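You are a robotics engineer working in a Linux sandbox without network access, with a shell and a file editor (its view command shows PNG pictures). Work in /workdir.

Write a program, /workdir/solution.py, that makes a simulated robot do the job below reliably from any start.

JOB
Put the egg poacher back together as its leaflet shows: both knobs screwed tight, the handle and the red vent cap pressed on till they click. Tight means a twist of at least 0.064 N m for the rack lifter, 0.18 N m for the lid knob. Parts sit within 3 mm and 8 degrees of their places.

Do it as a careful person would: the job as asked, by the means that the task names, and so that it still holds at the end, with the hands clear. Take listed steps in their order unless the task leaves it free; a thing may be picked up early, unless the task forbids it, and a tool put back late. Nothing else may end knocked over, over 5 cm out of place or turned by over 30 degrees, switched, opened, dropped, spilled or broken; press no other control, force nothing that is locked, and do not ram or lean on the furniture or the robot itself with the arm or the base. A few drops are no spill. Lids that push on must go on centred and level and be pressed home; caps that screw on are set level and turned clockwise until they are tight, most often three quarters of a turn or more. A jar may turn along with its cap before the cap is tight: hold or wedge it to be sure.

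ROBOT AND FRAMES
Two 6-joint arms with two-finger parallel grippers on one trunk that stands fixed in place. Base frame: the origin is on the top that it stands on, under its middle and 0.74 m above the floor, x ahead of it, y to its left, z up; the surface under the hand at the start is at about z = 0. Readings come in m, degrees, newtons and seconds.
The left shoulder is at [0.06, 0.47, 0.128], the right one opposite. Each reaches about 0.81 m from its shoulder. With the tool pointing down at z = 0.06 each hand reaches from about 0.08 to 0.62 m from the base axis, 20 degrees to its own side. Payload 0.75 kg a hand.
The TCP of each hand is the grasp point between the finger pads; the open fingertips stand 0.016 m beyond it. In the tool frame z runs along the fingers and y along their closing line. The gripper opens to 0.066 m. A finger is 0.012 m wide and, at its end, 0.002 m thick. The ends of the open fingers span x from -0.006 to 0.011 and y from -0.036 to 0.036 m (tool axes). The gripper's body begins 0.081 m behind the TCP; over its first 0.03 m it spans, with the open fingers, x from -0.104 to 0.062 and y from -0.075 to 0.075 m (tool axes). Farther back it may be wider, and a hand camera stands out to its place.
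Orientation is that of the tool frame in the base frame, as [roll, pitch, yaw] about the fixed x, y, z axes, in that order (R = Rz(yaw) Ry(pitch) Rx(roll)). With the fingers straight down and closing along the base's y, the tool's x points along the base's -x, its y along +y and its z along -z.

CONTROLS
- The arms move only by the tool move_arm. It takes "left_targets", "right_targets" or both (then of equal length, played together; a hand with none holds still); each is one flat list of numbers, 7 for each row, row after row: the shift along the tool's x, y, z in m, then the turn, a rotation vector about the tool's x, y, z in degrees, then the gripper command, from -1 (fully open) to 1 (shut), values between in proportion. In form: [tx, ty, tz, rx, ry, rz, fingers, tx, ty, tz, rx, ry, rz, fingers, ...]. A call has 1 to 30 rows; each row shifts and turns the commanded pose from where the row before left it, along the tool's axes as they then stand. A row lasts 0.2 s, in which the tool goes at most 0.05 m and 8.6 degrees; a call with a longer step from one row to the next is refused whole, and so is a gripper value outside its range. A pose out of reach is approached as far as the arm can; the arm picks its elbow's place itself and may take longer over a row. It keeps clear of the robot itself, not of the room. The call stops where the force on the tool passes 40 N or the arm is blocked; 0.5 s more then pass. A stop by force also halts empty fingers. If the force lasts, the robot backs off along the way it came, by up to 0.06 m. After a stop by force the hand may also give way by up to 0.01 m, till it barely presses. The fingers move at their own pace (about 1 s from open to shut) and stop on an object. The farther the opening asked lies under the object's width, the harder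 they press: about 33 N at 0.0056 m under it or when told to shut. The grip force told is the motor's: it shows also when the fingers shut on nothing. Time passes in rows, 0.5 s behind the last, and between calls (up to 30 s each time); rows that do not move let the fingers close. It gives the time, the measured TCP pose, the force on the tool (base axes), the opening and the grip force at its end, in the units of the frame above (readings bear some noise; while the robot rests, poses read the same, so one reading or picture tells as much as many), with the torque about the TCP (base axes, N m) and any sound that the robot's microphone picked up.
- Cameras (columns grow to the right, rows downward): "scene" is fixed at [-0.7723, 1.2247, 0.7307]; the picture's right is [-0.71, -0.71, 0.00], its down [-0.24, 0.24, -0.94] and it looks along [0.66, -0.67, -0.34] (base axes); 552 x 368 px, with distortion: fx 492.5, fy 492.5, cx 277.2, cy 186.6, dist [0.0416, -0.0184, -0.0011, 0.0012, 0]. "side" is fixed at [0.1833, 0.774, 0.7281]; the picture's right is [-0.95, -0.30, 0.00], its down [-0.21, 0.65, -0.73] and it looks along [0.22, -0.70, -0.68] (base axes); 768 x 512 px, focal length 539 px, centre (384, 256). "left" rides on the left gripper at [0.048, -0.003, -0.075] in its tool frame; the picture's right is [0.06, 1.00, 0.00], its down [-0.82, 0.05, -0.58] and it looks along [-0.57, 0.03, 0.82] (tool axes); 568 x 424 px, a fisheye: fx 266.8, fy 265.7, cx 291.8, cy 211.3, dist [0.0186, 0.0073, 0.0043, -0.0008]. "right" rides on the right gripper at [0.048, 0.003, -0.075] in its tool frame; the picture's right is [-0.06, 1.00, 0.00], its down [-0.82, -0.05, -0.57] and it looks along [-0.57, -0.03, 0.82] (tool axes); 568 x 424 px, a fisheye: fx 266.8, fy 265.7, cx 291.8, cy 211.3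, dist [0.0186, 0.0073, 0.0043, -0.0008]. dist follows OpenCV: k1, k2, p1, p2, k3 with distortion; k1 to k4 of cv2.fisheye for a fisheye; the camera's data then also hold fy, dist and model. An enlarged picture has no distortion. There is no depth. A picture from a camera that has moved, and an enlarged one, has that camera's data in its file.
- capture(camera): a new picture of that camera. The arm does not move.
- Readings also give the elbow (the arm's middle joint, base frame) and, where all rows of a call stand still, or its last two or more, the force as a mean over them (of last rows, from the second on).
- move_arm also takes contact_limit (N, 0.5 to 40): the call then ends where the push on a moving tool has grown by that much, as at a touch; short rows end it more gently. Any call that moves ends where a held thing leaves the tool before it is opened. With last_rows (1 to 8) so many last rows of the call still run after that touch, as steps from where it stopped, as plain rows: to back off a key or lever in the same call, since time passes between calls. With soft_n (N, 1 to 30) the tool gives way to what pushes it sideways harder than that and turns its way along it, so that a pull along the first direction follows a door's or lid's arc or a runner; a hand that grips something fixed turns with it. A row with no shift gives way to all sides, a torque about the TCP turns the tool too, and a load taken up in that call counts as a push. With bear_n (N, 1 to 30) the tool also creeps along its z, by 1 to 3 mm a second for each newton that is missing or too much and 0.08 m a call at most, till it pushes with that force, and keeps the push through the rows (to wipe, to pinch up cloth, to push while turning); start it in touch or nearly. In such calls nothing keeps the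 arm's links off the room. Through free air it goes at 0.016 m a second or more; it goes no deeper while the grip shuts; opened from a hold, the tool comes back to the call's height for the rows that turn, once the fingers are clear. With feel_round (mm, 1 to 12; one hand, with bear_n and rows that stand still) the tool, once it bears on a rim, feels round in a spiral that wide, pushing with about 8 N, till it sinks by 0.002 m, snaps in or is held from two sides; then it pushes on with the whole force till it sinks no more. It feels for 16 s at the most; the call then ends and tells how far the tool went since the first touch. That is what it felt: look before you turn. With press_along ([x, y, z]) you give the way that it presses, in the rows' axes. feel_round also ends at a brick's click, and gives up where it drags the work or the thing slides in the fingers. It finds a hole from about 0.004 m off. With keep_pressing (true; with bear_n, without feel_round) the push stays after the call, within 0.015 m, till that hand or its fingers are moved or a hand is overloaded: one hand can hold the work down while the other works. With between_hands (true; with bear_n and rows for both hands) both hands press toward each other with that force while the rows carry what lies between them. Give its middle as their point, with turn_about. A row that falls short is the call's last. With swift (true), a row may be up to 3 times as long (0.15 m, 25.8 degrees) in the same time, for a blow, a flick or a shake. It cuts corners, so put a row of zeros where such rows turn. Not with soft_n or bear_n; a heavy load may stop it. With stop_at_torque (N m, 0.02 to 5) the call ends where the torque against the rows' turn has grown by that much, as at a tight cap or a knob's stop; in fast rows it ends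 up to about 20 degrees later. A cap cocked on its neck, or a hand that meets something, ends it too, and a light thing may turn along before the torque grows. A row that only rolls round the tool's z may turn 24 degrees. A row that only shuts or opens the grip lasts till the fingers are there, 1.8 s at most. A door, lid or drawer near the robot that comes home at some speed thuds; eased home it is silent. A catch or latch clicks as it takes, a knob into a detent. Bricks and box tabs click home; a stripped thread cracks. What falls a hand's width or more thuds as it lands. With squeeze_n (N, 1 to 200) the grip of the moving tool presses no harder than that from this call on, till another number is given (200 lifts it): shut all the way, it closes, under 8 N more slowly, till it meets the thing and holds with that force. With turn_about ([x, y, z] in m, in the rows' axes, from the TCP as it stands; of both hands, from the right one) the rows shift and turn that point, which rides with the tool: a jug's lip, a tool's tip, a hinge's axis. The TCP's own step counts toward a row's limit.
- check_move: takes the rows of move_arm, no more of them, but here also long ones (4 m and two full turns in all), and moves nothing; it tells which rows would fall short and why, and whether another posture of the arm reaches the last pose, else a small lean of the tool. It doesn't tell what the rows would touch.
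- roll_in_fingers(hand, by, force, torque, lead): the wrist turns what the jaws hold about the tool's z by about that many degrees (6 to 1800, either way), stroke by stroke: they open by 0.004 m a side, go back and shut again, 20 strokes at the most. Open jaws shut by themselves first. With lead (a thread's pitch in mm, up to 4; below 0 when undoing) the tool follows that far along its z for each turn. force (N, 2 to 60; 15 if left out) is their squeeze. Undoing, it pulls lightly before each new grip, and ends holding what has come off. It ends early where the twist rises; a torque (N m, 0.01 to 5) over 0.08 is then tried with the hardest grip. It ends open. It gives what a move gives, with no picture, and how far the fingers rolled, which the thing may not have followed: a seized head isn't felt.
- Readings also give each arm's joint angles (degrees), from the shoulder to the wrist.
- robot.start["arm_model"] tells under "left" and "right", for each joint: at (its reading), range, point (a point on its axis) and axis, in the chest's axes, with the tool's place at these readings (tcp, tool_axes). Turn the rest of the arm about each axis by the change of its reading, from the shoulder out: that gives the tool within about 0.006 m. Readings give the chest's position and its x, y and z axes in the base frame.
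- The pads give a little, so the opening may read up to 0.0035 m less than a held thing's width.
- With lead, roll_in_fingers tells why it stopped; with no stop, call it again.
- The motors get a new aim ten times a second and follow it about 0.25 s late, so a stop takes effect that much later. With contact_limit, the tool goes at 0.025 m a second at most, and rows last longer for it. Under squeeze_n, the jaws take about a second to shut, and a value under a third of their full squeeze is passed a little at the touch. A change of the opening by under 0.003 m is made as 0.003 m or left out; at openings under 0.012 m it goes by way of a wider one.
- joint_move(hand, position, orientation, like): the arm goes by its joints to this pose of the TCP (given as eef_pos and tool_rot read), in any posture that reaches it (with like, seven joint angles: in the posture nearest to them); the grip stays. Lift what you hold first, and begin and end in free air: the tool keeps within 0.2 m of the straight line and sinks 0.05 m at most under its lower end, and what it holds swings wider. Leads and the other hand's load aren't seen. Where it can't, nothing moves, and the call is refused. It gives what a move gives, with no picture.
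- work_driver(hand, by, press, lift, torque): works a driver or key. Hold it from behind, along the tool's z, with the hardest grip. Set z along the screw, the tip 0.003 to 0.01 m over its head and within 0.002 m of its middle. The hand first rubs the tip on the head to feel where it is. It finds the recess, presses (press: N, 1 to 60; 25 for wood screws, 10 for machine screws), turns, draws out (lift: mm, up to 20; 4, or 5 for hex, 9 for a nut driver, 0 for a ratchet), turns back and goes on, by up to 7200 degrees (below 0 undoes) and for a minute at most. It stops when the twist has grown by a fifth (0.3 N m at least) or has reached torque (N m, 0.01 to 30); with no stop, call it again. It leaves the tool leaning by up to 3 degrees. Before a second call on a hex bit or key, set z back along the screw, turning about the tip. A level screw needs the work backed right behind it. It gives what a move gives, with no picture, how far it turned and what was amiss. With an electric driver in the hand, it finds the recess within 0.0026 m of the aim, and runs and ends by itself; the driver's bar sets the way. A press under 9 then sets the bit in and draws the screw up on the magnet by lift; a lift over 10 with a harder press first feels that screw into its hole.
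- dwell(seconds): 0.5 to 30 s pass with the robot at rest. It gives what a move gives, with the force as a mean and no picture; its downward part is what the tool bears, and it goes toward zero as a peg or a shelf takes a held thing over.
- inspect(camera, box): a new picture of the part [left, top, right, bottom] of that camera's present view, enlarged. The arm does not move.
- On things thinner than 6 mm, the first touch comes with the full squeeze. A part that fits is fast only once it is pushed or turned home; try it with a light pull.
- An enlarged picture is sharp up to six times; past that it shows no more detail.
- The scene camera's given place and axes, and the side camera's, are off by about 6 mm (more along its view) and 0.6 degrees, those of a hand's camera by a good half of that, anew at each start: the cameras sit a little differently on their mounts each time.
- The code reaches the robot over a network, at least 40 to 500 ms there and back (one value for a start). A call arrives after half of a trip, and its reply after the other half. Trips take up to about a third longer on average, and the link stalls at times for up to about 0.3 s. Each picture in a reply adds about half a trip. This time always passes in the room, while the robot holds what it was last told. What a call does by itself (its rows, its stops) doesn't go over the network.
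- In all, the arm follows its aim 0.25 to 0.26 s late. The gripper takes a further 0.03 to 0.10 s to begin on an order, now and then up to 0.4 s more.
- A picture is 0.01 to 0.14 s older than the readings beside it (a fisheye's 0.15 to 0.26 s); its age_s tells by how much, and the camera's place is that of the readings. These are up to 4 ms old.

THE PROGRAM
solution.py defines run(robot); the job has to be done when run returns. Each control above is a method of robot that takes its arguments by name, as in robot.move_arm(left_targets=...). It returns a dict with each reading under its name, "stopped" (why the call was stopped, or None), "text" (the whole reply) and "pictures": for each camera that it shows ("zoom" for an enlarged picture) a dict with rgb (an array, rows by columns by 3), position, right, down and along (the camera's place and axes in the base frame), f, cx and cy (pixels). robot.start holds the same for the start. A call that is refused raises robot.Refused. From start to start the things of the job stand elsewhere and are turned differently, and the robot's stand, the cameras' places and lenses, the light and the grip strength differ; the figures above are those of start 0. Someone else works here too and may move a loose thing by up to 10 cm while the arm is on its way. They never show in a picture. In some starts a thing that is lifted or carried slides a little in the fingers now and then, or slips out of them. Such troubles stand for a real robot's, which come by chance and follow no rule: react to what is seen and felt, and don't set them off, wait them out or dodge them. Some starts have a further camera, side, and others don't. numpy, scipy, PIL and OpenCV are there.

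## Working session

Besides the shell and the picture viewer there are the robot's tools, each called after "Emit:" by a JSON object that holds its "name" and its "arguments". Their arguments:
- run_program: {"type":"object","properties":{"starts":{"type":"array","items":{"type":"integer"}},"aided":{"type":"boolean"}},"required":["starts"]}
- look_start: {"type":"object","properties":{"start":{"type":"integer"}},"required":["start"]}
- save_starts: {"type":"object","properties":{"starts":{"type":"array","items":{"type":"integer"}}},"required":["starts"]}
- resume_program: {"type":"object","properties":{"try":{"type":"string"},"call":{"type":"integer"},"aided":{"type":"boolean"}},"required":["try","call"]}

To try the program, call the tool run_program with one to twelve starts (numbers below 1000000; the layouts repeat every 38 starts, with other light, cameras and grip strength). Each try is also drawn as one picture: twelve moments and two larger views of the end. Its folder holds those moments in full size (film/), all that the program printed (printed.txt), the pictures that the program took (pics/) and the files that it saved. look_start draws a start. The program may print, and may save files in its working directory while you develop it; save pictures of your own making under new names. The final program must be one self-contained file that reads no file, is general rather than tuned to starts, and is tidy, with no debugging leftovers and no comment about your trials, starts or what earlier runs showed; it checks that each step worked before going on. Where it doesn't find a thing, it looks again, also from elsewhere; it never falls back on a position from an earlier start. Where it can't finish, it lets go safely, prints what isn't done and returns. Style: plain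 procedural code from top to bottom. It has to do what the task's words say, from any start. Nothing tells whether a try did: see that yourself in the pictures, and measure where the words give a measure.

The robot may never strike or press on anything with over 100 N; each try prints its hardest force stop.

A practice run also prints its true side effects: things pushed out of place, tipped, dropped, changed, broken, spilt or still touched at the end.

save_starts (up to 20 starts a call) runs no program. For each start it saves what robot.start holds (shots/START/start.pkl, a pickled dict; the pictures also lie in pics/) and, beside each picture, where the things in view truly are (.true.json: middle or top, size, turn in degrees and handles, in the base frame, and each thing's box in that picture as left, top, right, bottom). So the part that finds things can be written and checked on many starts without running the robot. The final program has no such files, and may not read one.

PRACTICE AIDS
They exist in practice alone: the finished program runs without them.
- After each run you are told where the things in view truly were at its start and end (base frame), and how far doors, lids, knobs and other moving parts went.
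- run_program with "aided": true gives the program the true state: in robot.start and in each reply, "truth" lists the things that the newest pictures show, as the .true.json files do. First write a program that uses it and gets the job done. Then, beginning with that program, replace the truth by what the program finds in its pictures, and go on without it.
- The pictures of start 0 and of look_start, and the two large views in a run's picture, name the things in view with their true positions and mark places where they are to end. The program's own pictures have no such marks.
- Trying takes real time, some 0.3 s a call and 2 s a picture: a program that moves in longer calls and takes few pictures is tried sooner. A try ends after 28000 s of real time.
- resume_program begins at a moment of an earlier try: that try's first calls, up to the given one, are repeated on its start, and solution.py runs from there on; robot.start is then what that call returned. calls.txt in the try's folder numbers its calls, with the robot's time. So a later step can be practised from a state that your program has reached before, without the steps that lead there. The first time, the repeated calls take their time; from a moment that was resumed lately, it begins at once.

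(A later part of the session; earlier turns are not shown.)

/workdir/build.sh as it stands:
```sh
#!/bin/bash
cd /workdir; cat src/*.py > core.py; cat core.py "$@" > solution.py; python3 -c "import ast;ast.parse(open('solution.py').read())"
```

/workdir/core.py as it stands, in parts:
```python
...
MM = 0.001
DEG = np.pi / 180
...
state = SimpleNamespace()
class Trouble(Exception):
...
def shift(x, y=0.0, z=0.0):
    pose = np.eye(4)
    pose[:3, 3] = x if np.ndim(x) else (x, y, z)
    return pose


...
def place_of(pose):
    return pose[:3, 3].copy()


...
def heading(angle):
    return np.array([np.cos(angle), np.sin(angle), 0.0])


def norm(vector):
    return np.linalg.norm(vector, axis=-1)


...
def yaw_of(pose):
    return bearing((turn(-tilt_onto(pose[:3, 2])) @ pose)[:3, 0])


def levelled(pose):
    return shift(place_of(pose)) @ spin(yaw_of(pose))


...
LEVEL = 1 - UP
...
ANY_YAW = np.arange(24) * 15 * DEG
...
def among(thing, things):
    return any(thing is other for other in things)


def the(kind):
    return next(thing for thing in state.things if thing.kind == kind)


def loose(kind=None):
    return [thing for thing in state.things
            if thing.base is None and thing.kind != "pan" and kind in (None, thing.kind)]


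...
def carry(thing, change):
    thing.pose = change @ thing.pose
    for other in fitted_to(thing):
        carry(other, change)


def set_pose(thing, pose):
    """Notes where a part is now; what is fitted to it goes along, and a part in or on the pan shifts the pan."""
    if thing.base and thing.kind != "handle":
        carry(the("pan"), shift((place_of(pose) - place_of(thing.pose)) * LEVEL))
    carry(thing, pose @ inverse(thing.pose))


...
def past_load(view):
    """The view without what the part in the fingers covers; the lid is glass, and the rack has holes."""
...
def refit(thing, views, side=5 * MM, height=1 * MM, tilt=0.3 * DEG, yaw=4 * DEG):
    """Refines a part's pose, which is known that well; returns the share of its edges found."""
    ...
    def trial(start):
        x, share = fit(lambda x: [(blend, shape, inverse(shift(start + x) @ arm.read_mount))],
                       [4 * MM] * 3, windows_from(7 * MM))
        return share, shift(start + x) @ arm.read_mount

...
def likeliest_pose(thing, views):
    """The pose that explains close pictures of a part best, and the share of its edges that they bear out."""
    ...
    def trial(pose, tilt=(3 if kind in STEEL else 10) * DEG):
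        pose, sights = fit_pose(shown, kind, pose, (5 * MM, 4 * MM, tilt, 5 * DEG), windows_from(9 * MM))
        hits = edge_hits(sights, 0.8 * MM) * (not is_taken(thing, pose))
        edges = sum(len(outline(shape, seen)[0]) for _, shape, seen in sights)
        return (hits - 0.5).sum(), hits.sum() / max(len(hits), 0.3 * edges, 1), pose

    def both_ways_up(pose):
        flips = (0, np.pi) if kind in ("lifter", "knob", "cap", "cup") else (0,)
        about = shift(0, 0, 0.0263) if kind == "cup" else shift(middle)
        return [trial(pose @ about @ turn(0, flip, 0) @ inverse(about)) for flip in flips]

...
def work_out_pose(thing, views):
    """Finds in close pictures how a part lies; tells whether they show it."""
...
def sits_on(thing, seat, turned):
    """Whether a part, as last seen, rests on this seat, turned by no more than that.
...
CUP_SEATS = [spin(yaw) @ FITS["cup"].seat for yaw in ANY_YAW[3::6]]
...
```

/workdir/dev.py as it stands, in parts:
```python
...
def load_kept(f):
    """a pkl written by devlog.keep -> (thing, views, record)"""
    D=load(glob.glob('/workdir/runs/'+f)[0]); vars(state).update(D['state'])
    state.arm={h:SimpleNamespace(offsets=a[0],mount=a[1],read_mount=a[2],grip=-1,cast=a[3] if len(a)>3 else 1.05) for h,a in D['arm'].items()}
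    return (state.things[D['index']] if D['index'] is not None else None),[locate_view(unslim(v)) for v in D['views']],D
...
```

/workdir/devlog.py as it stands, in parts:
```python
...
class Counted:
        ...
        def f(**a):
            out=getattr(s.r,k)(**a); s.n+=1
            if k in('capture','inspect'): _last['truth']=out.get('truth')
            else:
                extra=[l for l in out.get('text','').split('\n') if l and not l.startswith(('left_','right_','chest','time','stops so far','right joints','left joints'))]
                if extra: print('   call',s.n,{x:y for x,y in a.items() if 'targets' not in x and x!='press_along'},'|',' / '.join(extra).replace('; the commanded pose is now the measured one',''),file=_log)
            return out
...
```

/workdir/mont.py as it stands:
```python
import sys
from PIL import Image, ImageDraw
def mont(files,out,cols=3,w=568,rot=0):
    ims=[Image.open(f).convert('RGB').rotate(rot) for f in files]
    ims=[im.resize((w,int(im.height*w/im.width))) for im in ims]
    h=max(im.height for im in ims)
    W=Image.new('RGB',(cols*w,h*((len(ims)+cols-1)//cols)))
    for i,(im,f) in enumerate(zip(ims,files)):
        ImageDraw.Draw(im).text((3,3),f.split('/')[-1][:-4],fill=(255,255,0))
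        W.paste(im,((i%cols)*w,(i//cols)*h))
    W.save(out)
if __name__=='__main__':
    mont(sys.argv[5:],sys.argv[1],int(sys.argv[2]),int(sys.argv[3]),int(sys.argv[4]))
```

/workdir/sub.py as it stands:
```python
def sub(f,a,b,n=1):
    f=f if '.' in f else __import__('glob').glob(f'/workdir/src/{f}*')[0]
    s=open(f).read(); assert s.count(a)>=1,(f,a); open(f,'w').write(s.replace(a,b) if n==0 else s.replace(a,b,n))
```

```bash
cd /workdir && cp core.py tmp/core_060.py && ./py - <<'EOF'
from sub import sub
sub('45','''    trials = both_ways_up(thing.pose)
    if among(thing, loose()) and max(trials, key=first)[1] < 0.8:
''','''    if not among(thing, loose()):
        trials = [trial(levelled(thing.pose), 0.1 * DEG)]
        if trials[0][1] < 0.8:
            trials += [trial(shift(slide * heading(way)) @ levelled(thing.pose), 0.1 * DEG)
                       for slide in (0.01, 0.02) for way in ANY_YAW[::4]]
        _, share, pose = max(trials, key=first)
        return pose, share
    trials = both_ways_up(thing.pose)
    if max(trials, key=first)[1] < 0.8:
''')
sub('45','''    """The pose that explains close pictures of a part best, and the share of its edges that they bear out."""
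''','''    """The pose that explains close pictures of a part best, and the share of its edges that they bear out.

    The pan and what is fitted to it can only have slid; a loose part may lie in any way.
    """
''')
sub('45','(0.55 if among(thing, loose()) else 0.4)','(0.55 if among(thing, loose()) else 0.5)')
EOF
./build.sh devlog.py
cat > tmp/slid.py <<'EOF'
from dev import *
import core as C
from multiprocessing import Pool
def one(f):
    out=[]
    thing,views,D=load_kept(f[5:])
    if among(thing,loose()): return []
    rng=np.random.default_rng(abs(hash(f))%1000)
    p0,s0=likeliest_pose(thing,views)
    out.append((f,thing.kind,len([t for t in state.things if t.base]),0,s0,0,0))
    for d in (13,24,45):
        thing,views,D=load_kept(f[5:])
        carry(the('pan'),shift((place_of(p0)-place_of(thing.pose))*LEVEL+d*MM*heading(rng.uniform(0,6.3))))
        t=time.time(); p,s=likeliest_pose(thing,views)
        out.append((f,thing.kind,len([t for t in state.things if t.base]),d,s,norm(place_of(p)-place_of(p0))/MM,time.time()-t))
    return out
if __name__=='__main__':
    fs=sorted(f for a in sys.argv[1:] for k in ('rack','lid','pan','handle') for f in glob.glob(f'runs/{a}/*exam_{k}.pkl'))
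    with Pool(2) as p: R=sum(p.map(one,fs,1),[])
    pickle.dump(R,open('tmp/slid.pkl','wb'))
    for k in ('rack','lid','pan','handle'):
        for d in (0,13,24,45):
            G=[r for r in R if r[1]==k and r[3]==d]
            good=[r[4] for r in G if r[5]<2.5]; bad=[r[4] for r in G if r[5]>=2.5]
            print(k,d,'good',len(good),np.sort(good)[:4],'bad',len(bad),np.sort(bad)[::-1][:6],'t',round(max(r[6] for r in G),1))
EOF
time ./py tmp/slid.py '060_start*'
```

```text
rack 0 good 48 [0.74 0.75 0.76 0.78] bad 0 [] t 0
rack 13 good 31 [0.44 0.45 0.46 0.49] bad 17 [0.57 0.54 0.54 0.5  0.5  0.49] t 0.5
rack 24 good 9 [0.45 0.47 0.5  0.51] bad 39 [0.52 0.5  0.5  0.49 0.49 0.49] t 0.5
rack 45 good 0 [] bad 48 [0.44 0.41 0.4  0.4  0.38 0.36] t 0.5
lid 0 good 26 [0.85 0.85 0.86 0.86] bad 0 [] t 0
lid 13 good 26 [0.84 0.85 0.86 0.87] bad 0 [] t 1.1
lid 24 good 17 [0.73 0.73 0.73 0.74] bad 9 [0.34 0.33 0.33 0.33 0.33 0.32] t 0.8
lid 45 good 0 [] bad 26 [0.33 0.3  0.29 0.27 0.27 0.26] t 0.9
pan 0 good 60 [0.82 0.83 0.84 0.85] bad 0 [] t 0
pan 13 good 60 [0.73 0.82 0.83 0.84] bad 0 [] t 0.7
pan 24 good 45 [0.73 0.73 0.79 0.82] bad 15 [0.6  0.59 0.59 0.56 0.52 0.52] t 0.7
pan 45 good 0 [] bad 60 [0.42 0.41 0.39 0.38 0.38 0.37] t 0.7
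handle 0 good 47 [0.84 0.85 0.86 0.87] bad 0 [] t 0
handle 13 good 44 [0.84 0.84 0.87 0.87] bad 3 [0.86 0.84 0.84] t 0.6
handle 24 good 42 [0.85 0.85 0.87 0.87] bad 5 [0.79 0.74 0.74 0.72 0.69] t 0.6
handle 45 good 0 [] bad 47 [0.73 0.73 0.72 0.72 0.72 0.72] t 0.6
real	2m35.436s
user	5m1.296s
sys	0m1.849s
```

```bash
cd /workdir && ./py - <<'EOF'
from sub import sub
sub('45','''    kind = thing.kind
    pose, share = likeliest_pose(thing, views)
    if share < (0.55 if among(thing, loose()) else 0.5) or''','''    kind = thing.kind
    if kind == "rack" and thing.base:
        pose, share = likeliest_pose(thing.base, views)
        if share > 0.62:
            set_pose(thing.base, pose)
    pose, share = likeliest_pose(thing, views)
    if share < (0.55 if among(thing, loose()) else 0.62) or''')
EOF
./build.sh devlog.py
cat > tmp/slid.py <<'EOF'
from dev import *
import core as C
from multiprocessing import Pool
_g=C.likeliest_pose
def _l(*a): r=_g(*a); state.dbg.append(r[1]); return r
C.likeliest_pose=_l
def one(f):
    out=[]
    thing,views,D=load_kept(f[5:])
    if among(thing,loose()): return []
    rng=np.random.default_rng(abs(hash(f))%1000); state.dbg=[]
    ok=work_out_pose(thing,views); p0=thing.pose
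    out.append((f,thing.kind,state.dbg,0,ok,0,0))
    for d in (13,24,45):
        thing,views,D=load_kept(f[5:]); state.dbg=[]
        carry(the('pan'),shift((place_of(p0)-place_of(thing.pose))*LEVEL+d*MM*heading(rng.uniform(0,6.3))))
        ok=work_out_pose(thing,views); p=thing.pose
        out.append((f,thing.kind,state.dbg,d,ok,norm(place_of(p)-place_of(p0))/MM,(yaw_of(p)-yaw_of(p0))/DEG))
    return out
if __name__=='__main__':
    fs=sorted(f for a in sys.argv[1:] for k in ('rack',) for f in glob.glob(f'runs/{a}/*exam_{k}.pkl'))
    with Pool(2) as p: R=sum(p.map(one,fs,1),[])
    pickle.dump(R,open('tmp/slid.pkl','wb'))
    for d in (0,13,24,45):
        G=[r for r in R if r[3]==d]
        good=[r for r in G if r[4] and r[5]<2.5 and abs(r[6])<2]; bad=[r for r in G if r[4] and not(r[5]<2.5 and abs(r[6])<2)]
        print(d,len(G),'good',len(good),np.sort([r[2][0] for r in good])[:4],np.sort([r[2][1] for r in good])[:4],'bad',len(bad),[(r[0][5:-14],np.round(r[2],2),round(r[5],1),round(r[6],1)) for r in bad])
EOF
time ./py tmp/slid.py '060_start*' '044_start*'
```

```text
0 77 good 77 [0.83 0.85 0.86 0.87] [0.74 0.77 0.77 0.78] bad 0 []
13 77 good 72 [0.83 0.85 0.86 0.87] [0.74 0.77 0.77 0.78] bad 0 []
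24 77 good 41 [0.63 0.64 0.64 0.65] [0.74 0.77 0.78 0.79] bad 0 []
45 77 good 0 [] [] bad 0 []
real	3m24.878s
user	6m34.962s
sys	0m0.949s
```

```bash
cd /workdir; win(){ awk -v a=$2 -v b=$3 '{t=substr($1,2)+0} t>=a && t<=b' runs/$1/log.txt | cut -c1-200; }; echo 71; win 060_start71 385 500; echo 74; win 060_start74 405 460; echo 72; win 060_start72 955 1075 | grep -v sink
```

```text
71
[387] #34 held cup 0.84 [-0.2 -0.3 -0.1] [-0.3 -0.2 -0. ] w 0.0026 true[ 3 -1  2] t0
[396] #35 held cup 0.70 [0. 0. 0.] [ 0.  0. -0.] w 0.0026 true[ 3 -1  0] t0
[398] #36 refit rack 0.88 [ 0.3 -1.6  1.6] -> [381.2 -25.8  42. ] tilt[-0.2 -0. ] yaw88.4
[404]   sink True [-0.2  1.   1.2] 10:5 3:4 -1:5
[405] #37 held cup 0.78 [0. 0. 0.] [ 0.  0. -0.] w 0.0026 true[ 3 -1  1] t1
[414]   sink True [ 0.1  0.7 -0.3] 24:6 12:6 6:5 3:4 0:2
[422] #38 refit rack 0.52 [-0.   0.8 -0.6] -> [381.2 -25.   41.4] tilt[-0.2  0.1] yaw88.7
[422] #39 refit cup 0.83 [-0.1 -1.1  0.4] -> [415.7 -62.2  24.3] tilt[-0.1 -0.3] yaw-47.4
[422]    sits_on cup True [ 0.7 -0.8  0.4] tilt[ 0.2 -0.3] yaw-1.0
[434] #41 exam cup True 0.85 key 0.68 [-0.2  0.8  0.3] -> [231.4  10.8  10.4] tilt[-0. -0.] yaw-9.5 true[ 4 -2  2] t0
[434] PICK cup right cost 7.2 w0.006 [214.1 -18.7  48.6] tilt[11.8 -5.4] yaw155.5v => [331.9 -28.   62.2] tilt[-11.6  -6.1] yaw28.7v
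[442] #42 refit cup 0.89 [ 0.1 -0.5  0. ] -> [231.5  10.3  10.5] tilt[-0.2 -0.2] yaw-10.3
[450]   sink True [-0.2  0.9  0.9] 32:5 20:5 11:4 4:4 1:4 -1:4
[456] #43 held cup 0.73 [-0.5  1.4  0.5] [-2.3 -0.2 -0.3] w 0.006 true[ 4 -3  3] t3
[465] #44 held cup 0.64 [ 0.2 -0.1  0.3] [-0.3  0.  -0.3] w 0.006 true[3 0 2] t1
[466] #45 refit rack 0.16 [0. 0. 0.] -> [381.2 -25.   41.4] tilt[-0.2  0.1] yaw88.7
[466] TROUBLE the rack is no longer where it was [307.4 -45.3 117.6] tilt[-13.9  -6.8] yaw27.9v F[0.7, 1.3, 3.7] T[-0.24, 0.23, -0.04] w0.006 
[479]   sink True [-0.7  0.9 -1.2] 18:5 9:4 5:5 1:5
[495] #48 exam pan True 0.90 key 0.73 [-1.4 -0.8  0.7] -> [378.4 -25.1  13.2] tilt[ 0.  -0.2] yaw-91.8 true[  4 -17  -1] t0
74
[407] #38 refit cup 0.95 [-0.  -0.1 -0.1] -> [236.3   8.2  11.9] tilt[-0.1  0. ] yaw-10.5
[417]   sink True [-0.3 -0.3  2.8] 37:4 24:5 12:3 6:5 2:3 1:3 -3:4
[422] #39 held cup 0.96 [-0.1 -0.3 -0.2] [0.  0.1 1. ] w 0.0025 true[-2  0  1] t0
[426] #40 held cup 0.79 [0. 0. 0.] [-0.  0.  0.] w 0.0025 true[-1  2  0] t1
[428] #41 refit rack 0.67 [-0.8  0.  -0.2] -> [399.2 -40.4  40.5] tilt[ 0.1 -0.1] yaw-4.0
[436]   sink True [ 0.3  1.  -0.9] 12:4 7:5 1:2
[437] #42 held cup 0.87 [0. 0. 0.] [-0.  0.  0.] w 0.0025 true[-1  1  1] t0
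[447]   sink True [ 0.6 -0.3 -1.1] 28:5 14:3 7:4 3:5 1:1 1:3 1:4 1:9
[454] #43 refit rack 0.66 [ 0.  -0.5  0.6] -> [399.2 -40.9  41.1] tilt[-0.1  0.1] yaw-3.6
[454] #44 refit cup 0.84 [-1.3  0.7  0.6] -> [430.9 -77.7  24.2] tilt[-0.2 -0. ] yaw-44.3
[454]    sits_on cup False [-1.4 -0.5  0.6] tilt[-0.1 -0.1] yaw4.3
72
[958] #85 exam handle True 0.88 key 0.96 [-1.5 -0.9  0.4] -> [ 369.4 -208.1   50.6] tilt[ 0.1 -0. ] yaw-92.1 true[-6 -2 -2] t0
[968] #87 exam rack True 0.81 key 0.61 [ 0.3 -0.2 -0. ] -> [379.6 -27.1  42.4] tilt[-0.  -0.1] yaw-2.9 true[-8 -2 -2] t0
[968] TURNED 1
[984] #89 exam cup True 0.94 key 0.91 [-1.6 -0.6 -0.1] -> [339.3 -61.4  25.7] tilt[-0.  -0.1] yaw-132.2 true[-6 -3  0] t0
[996] #91 exam rack True 0.80 key 0.63 [-0.3  0.1 -0.1] -> [379.3 -27.   42.3] tilt[-0.  -0.1] yaw-3.2 true[-7 -2 -2] t0
[996]    sits_on cup False [ 2.7 -1.1  0.9] tilt[0.1 0. ] yaw5.9
[996] PICK cup right cost 41.4 w0.003 [315.1 -82.7  74.7] tilt[-0.  -0.1] yaw137.8v => [315.8 -79.1  73.8] tilt[-0.  -0.1] yaw131.8v
[1005] #92 refit cup 0.96 [ 0.5 -0.4 -0.1] -> [339.8 -61.8  25.6] tilt[-0.  -0.3] yaw-132.7
[1020] #93 held cup 0.78 [ 0.3  0.4 -0.1] [0.6 0.6 0.2] w 0.0028 true[-6 -2  0] t0
[1025] #94 held cup 0.72 [0.5 0.2 0.2] [ 1.2 -1.5 -0.5] w 0.0028 true[-7 -2 -1] t1
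[1026] #95 refit rack 0.86 [-2.2 -2.   0.3] -> [377.1 -29.1  42.6] tilt[0.1 0. ] yaw-3.0
[1033] #96 held cup 0.81 [0. 0. 0.] [-0.  0.  0.] w 0.0028 true[-7 -2 -1] t2
[1048] #97 refit rack 0.78 [-0.8 -0.7  0.6] -> [376.3 -29.8  43.2] tilt[-0.2 -0.2] yaw-2.2
[1048] #98 refit cup 0.93 [-0.2  0.2  0.4] -> [339.4 -63.5  26. ] tilt[-0.4 -0.4] yaw-138.4
[1048]    sits_on cup True [ 0.  -0.3  0.4] tilt[0.6 0. ] yaw-1.1
[1049] CHECKPOINT 5 call 820
[1049]     real 234s
[1049] === STEP 5 the lid
[1062] #100 exam pan True 0.95 key 0.44 [ 2.6 -1.7 -1.4] -> [379.6 -32.5  13.4] tilt[0.  0.1] yaw-93.1 true[ -9 -15  -1] t0
[1073] #102 exam lid True 0.91 key 0.86 [ 1.1 -0.1  0.8] -> [415.9 250.3  13.3] tilt[0.1 0.1] yaw-89.4 true[-6  0 -1] t0
[1073] PICK lid left cost 3.1 w0.006 [415.8 250.4  55.9] tilt[-13.9 -14.2] yaw-44.4v => [379.6 -32.4 108. ] tilt[-14.9 -13.3] yaw-48.1v
```

```bash
cd /workdir/runs/060_start71 && python3 ../../mont.py ../../tmp/a.png 3 600 0 044*.jpg 045*.jpg 046*.jpg 2>&1 | tail -1; cd ../..;  win(){ awk -v a=$2 -v b=$3 '{t=substr($1,2)+0} t>=a && t<=b' runs/$1/log.txt | cut -c1-200; }; win 060_start71 495 580 | grep -v sink; cat runs/060_*/log.txt | grep -E "refit (rack|pan|lid)" | awk '{print $4,substr($5,1,3)}' | sort | uniq -c | awk '{printf "%s %s:%s, ", $2,$3,$1}'
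```

```text
[495] #48 exam pan True 0.90 key 0.73 [-1.4 -0.8  0.7] -> [378.4 -25.1  13.2] tilt[ 0.  -0.2] yaw-91.8 true[  4 -17  -1] t0
[505] #50 exam cup True 0.82 key 0.84 [-2.4  0.7 -2.3] -> [ 228.2 -135.4   10.7] tilt[ 0.  -0.1] yaw-88.7 true[ 4 -2  2] t0
[505] PICK cup right cost 1.8 w0.003 [ 232.4 -167.4   59.7] tilt[ 0.  -0.1] yaw1.3v => [323.9 -85.6  74. ] tilt[-0.3  0.1] yaw-45.5v
[513] #51 refit cup 0.88 [ 0.6 -0.3 -0. ] -> [ 228.8 -135.8   10.7] tilt[-0.1 -0.3] yaw-87.3
[528] #52 held cup 0.90 [-0.  -0.3  0.9] [-0.4 -1.   0.4] w 0.0026 true[ 3 -1  1] t0
[534] #53 held cup 0.90 [ 0.2 -0.2 -0.3] [0.3 1.  0.7] w 0.0026 true[ 4 -2  1] t1
[536] #54 refit rack 0.97 [ 1.4 -0.5 -0. ] -> [381.2 -26.3  42.1] tilt[-0.3  0.2] yaw89.6
[541] #55 held cup 0.90 [0. 0. 0.] [ 0. -0.  0.] w 0.0026 true[ 3 -1  1] t1
[556] #56 refit rack 0.67 [ 0.6  0.7 -0.4] -> [381.8 -25.6  41.7] tilt[-0.4  0.1] yaw88.5
[556] #57 refit cup 0.86 [-0.5 -1.2 -0.2] -> [345.1 -61.1  24. ] tilt[-0.6 -0.2] yaw-133.0
[556]    sits_on cup True [ 1.1  0.5 -0.2] tilt[ 0.5 -0.2] yaw3.5
[572] #59 exam cup True 0.91 key 0.81 [ 1.7 -1.4  1.8] -> [196.3 255.2  12.2] tilt[ 0. -0.] yaw133.5 true[ 2 -1  0] t0
[572] PICK cup left cost 3.2 w0.003 [175.3 279.5  61.6] tilt[ 6.9 -7.3] yaw43.5v => [442.5  30.   73.1] tilt[-7.7 -6.8] yaw-46.5v
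lid 0.0:1, lid 0.1:1, lid 0.7:6, lid 0.8:19, lid 0.9:53, pan 0.6:1, pan 0.7:8, pan 0.8:19, pan 0.9:28, pan 1.0:3, rack 0.1:2, rack 0.2:1, rack 0.5:5, rack 0.6:24, rack 0.7:44, rack 0.8:51, rack 0.9:12, 
```

View /workdir/tmp/a.png

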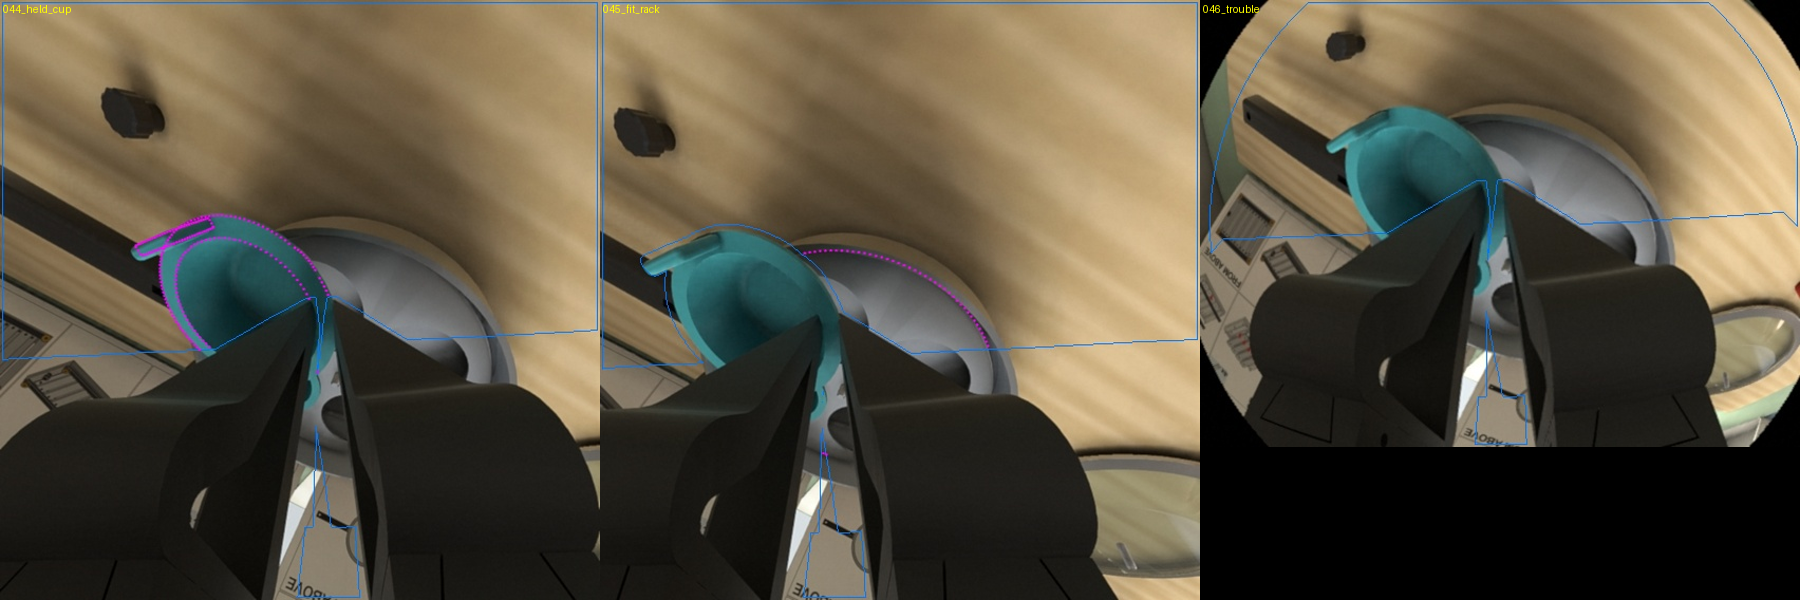

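```bash
cd /workdir; win(){ awk -v a=$2 -v b=$3 '{t=substr($1,2)+0} t>=a && t<=b' runs/$1/log.txt | cut -c1-200; }; echo 69; win 060_start69 670 790; echo 41; win 060_start41 765 880 | grep -v sink
```

```text
69
[676] #70 exam cup True 0.86 key 0.88 [ 0.  -1.1 -2.3] -> [143.1 346.6  -2.3] tilt[0. 0.] yaw145.0 true[1 1 3] t0
[676] PICK cup left cost 9.2 w0.006 [119.3 322.   35.9] tilt[  8.4 -10. ] yaw-50.0v => [314.6 -11.   62.3] tilt[  6.7 -11.5] yaw-60.9v
[683] #71 refit cup 0.89 [0.9 0.8 0.6] -> [144.  347.3  -1.7] tilt[ 0.  -0.1] yaw145.0
[694]   sink True [-1.1 -0.2  0.9] 33:7 21:6 11:6 5:6 3:6 1:7 -1:6
[697] #72 held cup 0.41 [-0.3 -1.8  0. ] [ 6.7 -2.7 -2.3] w 0.006 true[0 1 0] t12
[704] #73 held cup 0.18 [-0.5 -0.3  0. ] [ 0.3  0.  -0.2] w 0.0048 true[ -4  -4 -12] t27
[704] TROUBLE the cup does not lie in the fingers as it should [301.8  14.9 117.6] tilt[ 12.1 -16.4] yaw-62.7v F[3.0, -6.5, 4.3] T[0.27, 0.15, 0.05] w0.0048 
[714]   sink False [  1.9   3.2 -15.9] 18:9 16:16
[734] #76 exam pan True 0.94 key 0.71 [-1.5  2.   0.2] -> [375.  -24.   13.5] tilt[-0.  -0.2] yaw-90.0 true[  0 -17  -2] t0
[750] #78 exam cup True 0.90 key 0.74 [-11.9  -1.5 -18. ] -> [232.  102.3  10.4] tilt[ 0. -0.] yaw97.7 true[0 2 2] t0
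[750] PICK cup left cost 2.0 w0.003 [224.2 133.5  59.4] tilt[ 0. -0.] yaw-172.3v => [316.9  31.7  73.6] tilt[ 0.4 -0.1] yaw-136.5v
[760] #79 refit cup 0.91 [0.1 0.5 0.4] -> [232.1 102.8  10.8] tilt[0.2 0.1] yaw98.0
[769]   sink True [-1.3  0.1 -0.6] 39:2 35:5 24:5 11:4 4:1 2:4 1:6
[775] #80 held cup 0.98 [ 0.1 -0.1  0.2] [-0.6  0.1  0.3] w 0.0024 true[0 2 2] t0
[781] #81 held cup 0.72 [0. 0. 0.] [ 0. -0.  0.] w 0.0024 true[-1  2  0] t1
[783] #82 refit rack 0.83 [ 1.3 -2.2 -1.3] -> [377.3 -27.3  40.6] tilt[ 0.4 -0.1] yaw-0.8
[788]   sink True [-0.3  0.4  1.7] 10:4 2:5 -2:4
[789] #83 held cup 0.78 [ 0.2 -0.2 -0.1] [-0.2  0.6  0.2] w 0.0024 true[-2  2  0] t0
41
[780] #63 exam lifter True 0.94 key None [-0.8  0.4  2.3] -> [ 436.6 -192.1   14.2] tilt[-0.  0.] yaw-0.5 true[ 2  0 -2] t0
[780] PICK lifter right cost 0.7 w0.021 [ 438.1 -191.3   41.6] tilt[ 4.9 -8.7] yaw29.5v => [380.5 -25.8  78.3] tilt[ 8.4 -5.1] yaw55.9v
[790] #64 refit lifter 0.00 [0. 0. 0.] -> [ 436.6 -192.1   14.2] tilt[-0.  0.] yaw29.5
[790] TROUBLE the lifter is no longer where it was [ 437.  -190.8   89.8] tilt[ 5.3 -8.8] yaw29.2v F[8.8, 7.5, -0.5] T[-0.24, 0.25, -0.07] w0.0508 
[808] #67 exam pan True 0.96 key 0.69 [1.  0.3 0.4] -> [380.4 -25.3  13.5] tilt[ 0.  -0.1] yaw-92.4 true[  1 -16  -2] t0
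[821] #69 exam lifter True 0.75 key None [ 46.9 -43.5   0.9] -> [ 483.4 -235.6   15.1] tilt[-49.3  30. ] yaw58.7 true[8 3 0] t90
[821] MAKE WAY lifter 1
[821] PICK lifter right cost 22.8 w0.021 [ 491.3 -217.5   33. ] tilt[-21.3 -13.6] yaw40.7v => [215.4 -13.5  40.4] tilt[33.8 -9.1] yaw75.0v
[831] #70 refit lifter 0.22 [0. 0. 0.] -> [ 483.4 -235.6   15.1] tilt[-49.3  30. ] yaw28.7
[831] TROUBLE the lifter is no longer where it was [ 480.6 -202.    77.7] tilt[-21.4 -13.7] yaw40.1v F[1.5, 2.2, 4.6] T[-0.17, 0.24, -0.16] w0.0508 
[853] #73 exam pan True 0.96 key 0.7 [0.2 0.1 0. ] -> [380.6 -25.2  13.5] tilt[ 0.  -0.1] yaw-92.5 true[  0 -16  -2] t0
[868] #75 exam lifter True 0.93 key None [ 1.1 17.5  9.2] -> [ 484.5 -218.2   24.3] tilt[42.2 79.1] yaw-28.1 true[ 2  0 -2] t90
[868] MAKE WAY lifter 1
[868] PICK lifter right cost 1.6 w0.021 [ 499.7 -229.3   34.5] tilt[  8.2 -16.2] yaw-29.4v => [219.8   3.   32.9] tilt[10.  -2.7] yaw75.0v
[880] #76 refit lifter 0.92 [ 0.2 -0.2 -0.5] -> [ 484.7 -218.3   23.8] tilt[42.8 78.8] yaw-13.5
```

```bash
cd /workdir && ./py - <<'EOF'
from sub import sub
sub('70','''        if refit(base, [past_load(view)], side=3 * MM, height=1.5 * MM, yaw=2 * DEG) < 0.33:
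            raise''','''        marks = [base, the("pan")] if thing.kind == "cup" else [base]
        if all(refit(mark, [past_load(view)], side=3 * MM, height=1.5 * MM, yaw=2 * DEG) < 0.33 for mark in marks):
            raise''')
EOF
./build.sh devlog.py; ./py - <<'EOF'
from dev import *
thing,views,D=load_kept('060_start71/045_fit_rack.pkl')
p=the('pan').pose
print(refit(thing,views,**D['k']), refit(the('pan'),views,**D['k']), (place_of(the('pan').pose)-place_of(p))/MM)
thing,views,D=load_kept('060_start66/038_exam_rack.pkl')
print(work_out_pose(thing,views), place_of(thing.pose)/MM, yaw_of(thing.pose)/DEG)
cup=[t for t in state.things if t.kind=='cup' and t.pose[0,3]>.38][0]
print([sits_on(cup,s,5*DEG) for s in CUP_SEATS])
EOF
grep -n "def past_load" -A8 core.py | head -3
```

```text
0.48 0.6274509803921569 [-1.19 -0.92  0.24]
True [361.23  -7.81  41.38] 1.6324395544596588
[np.False_, np.False_, np.False_, np.True_]
575:def past_load(view):
576-    """The view without what the part in the fingers covers; the lid is glass, and the rack has holes."""
577-    kind, pose = state.load.kind, inverse(state.arm[view.hand].mount) @ state.in_hand
```

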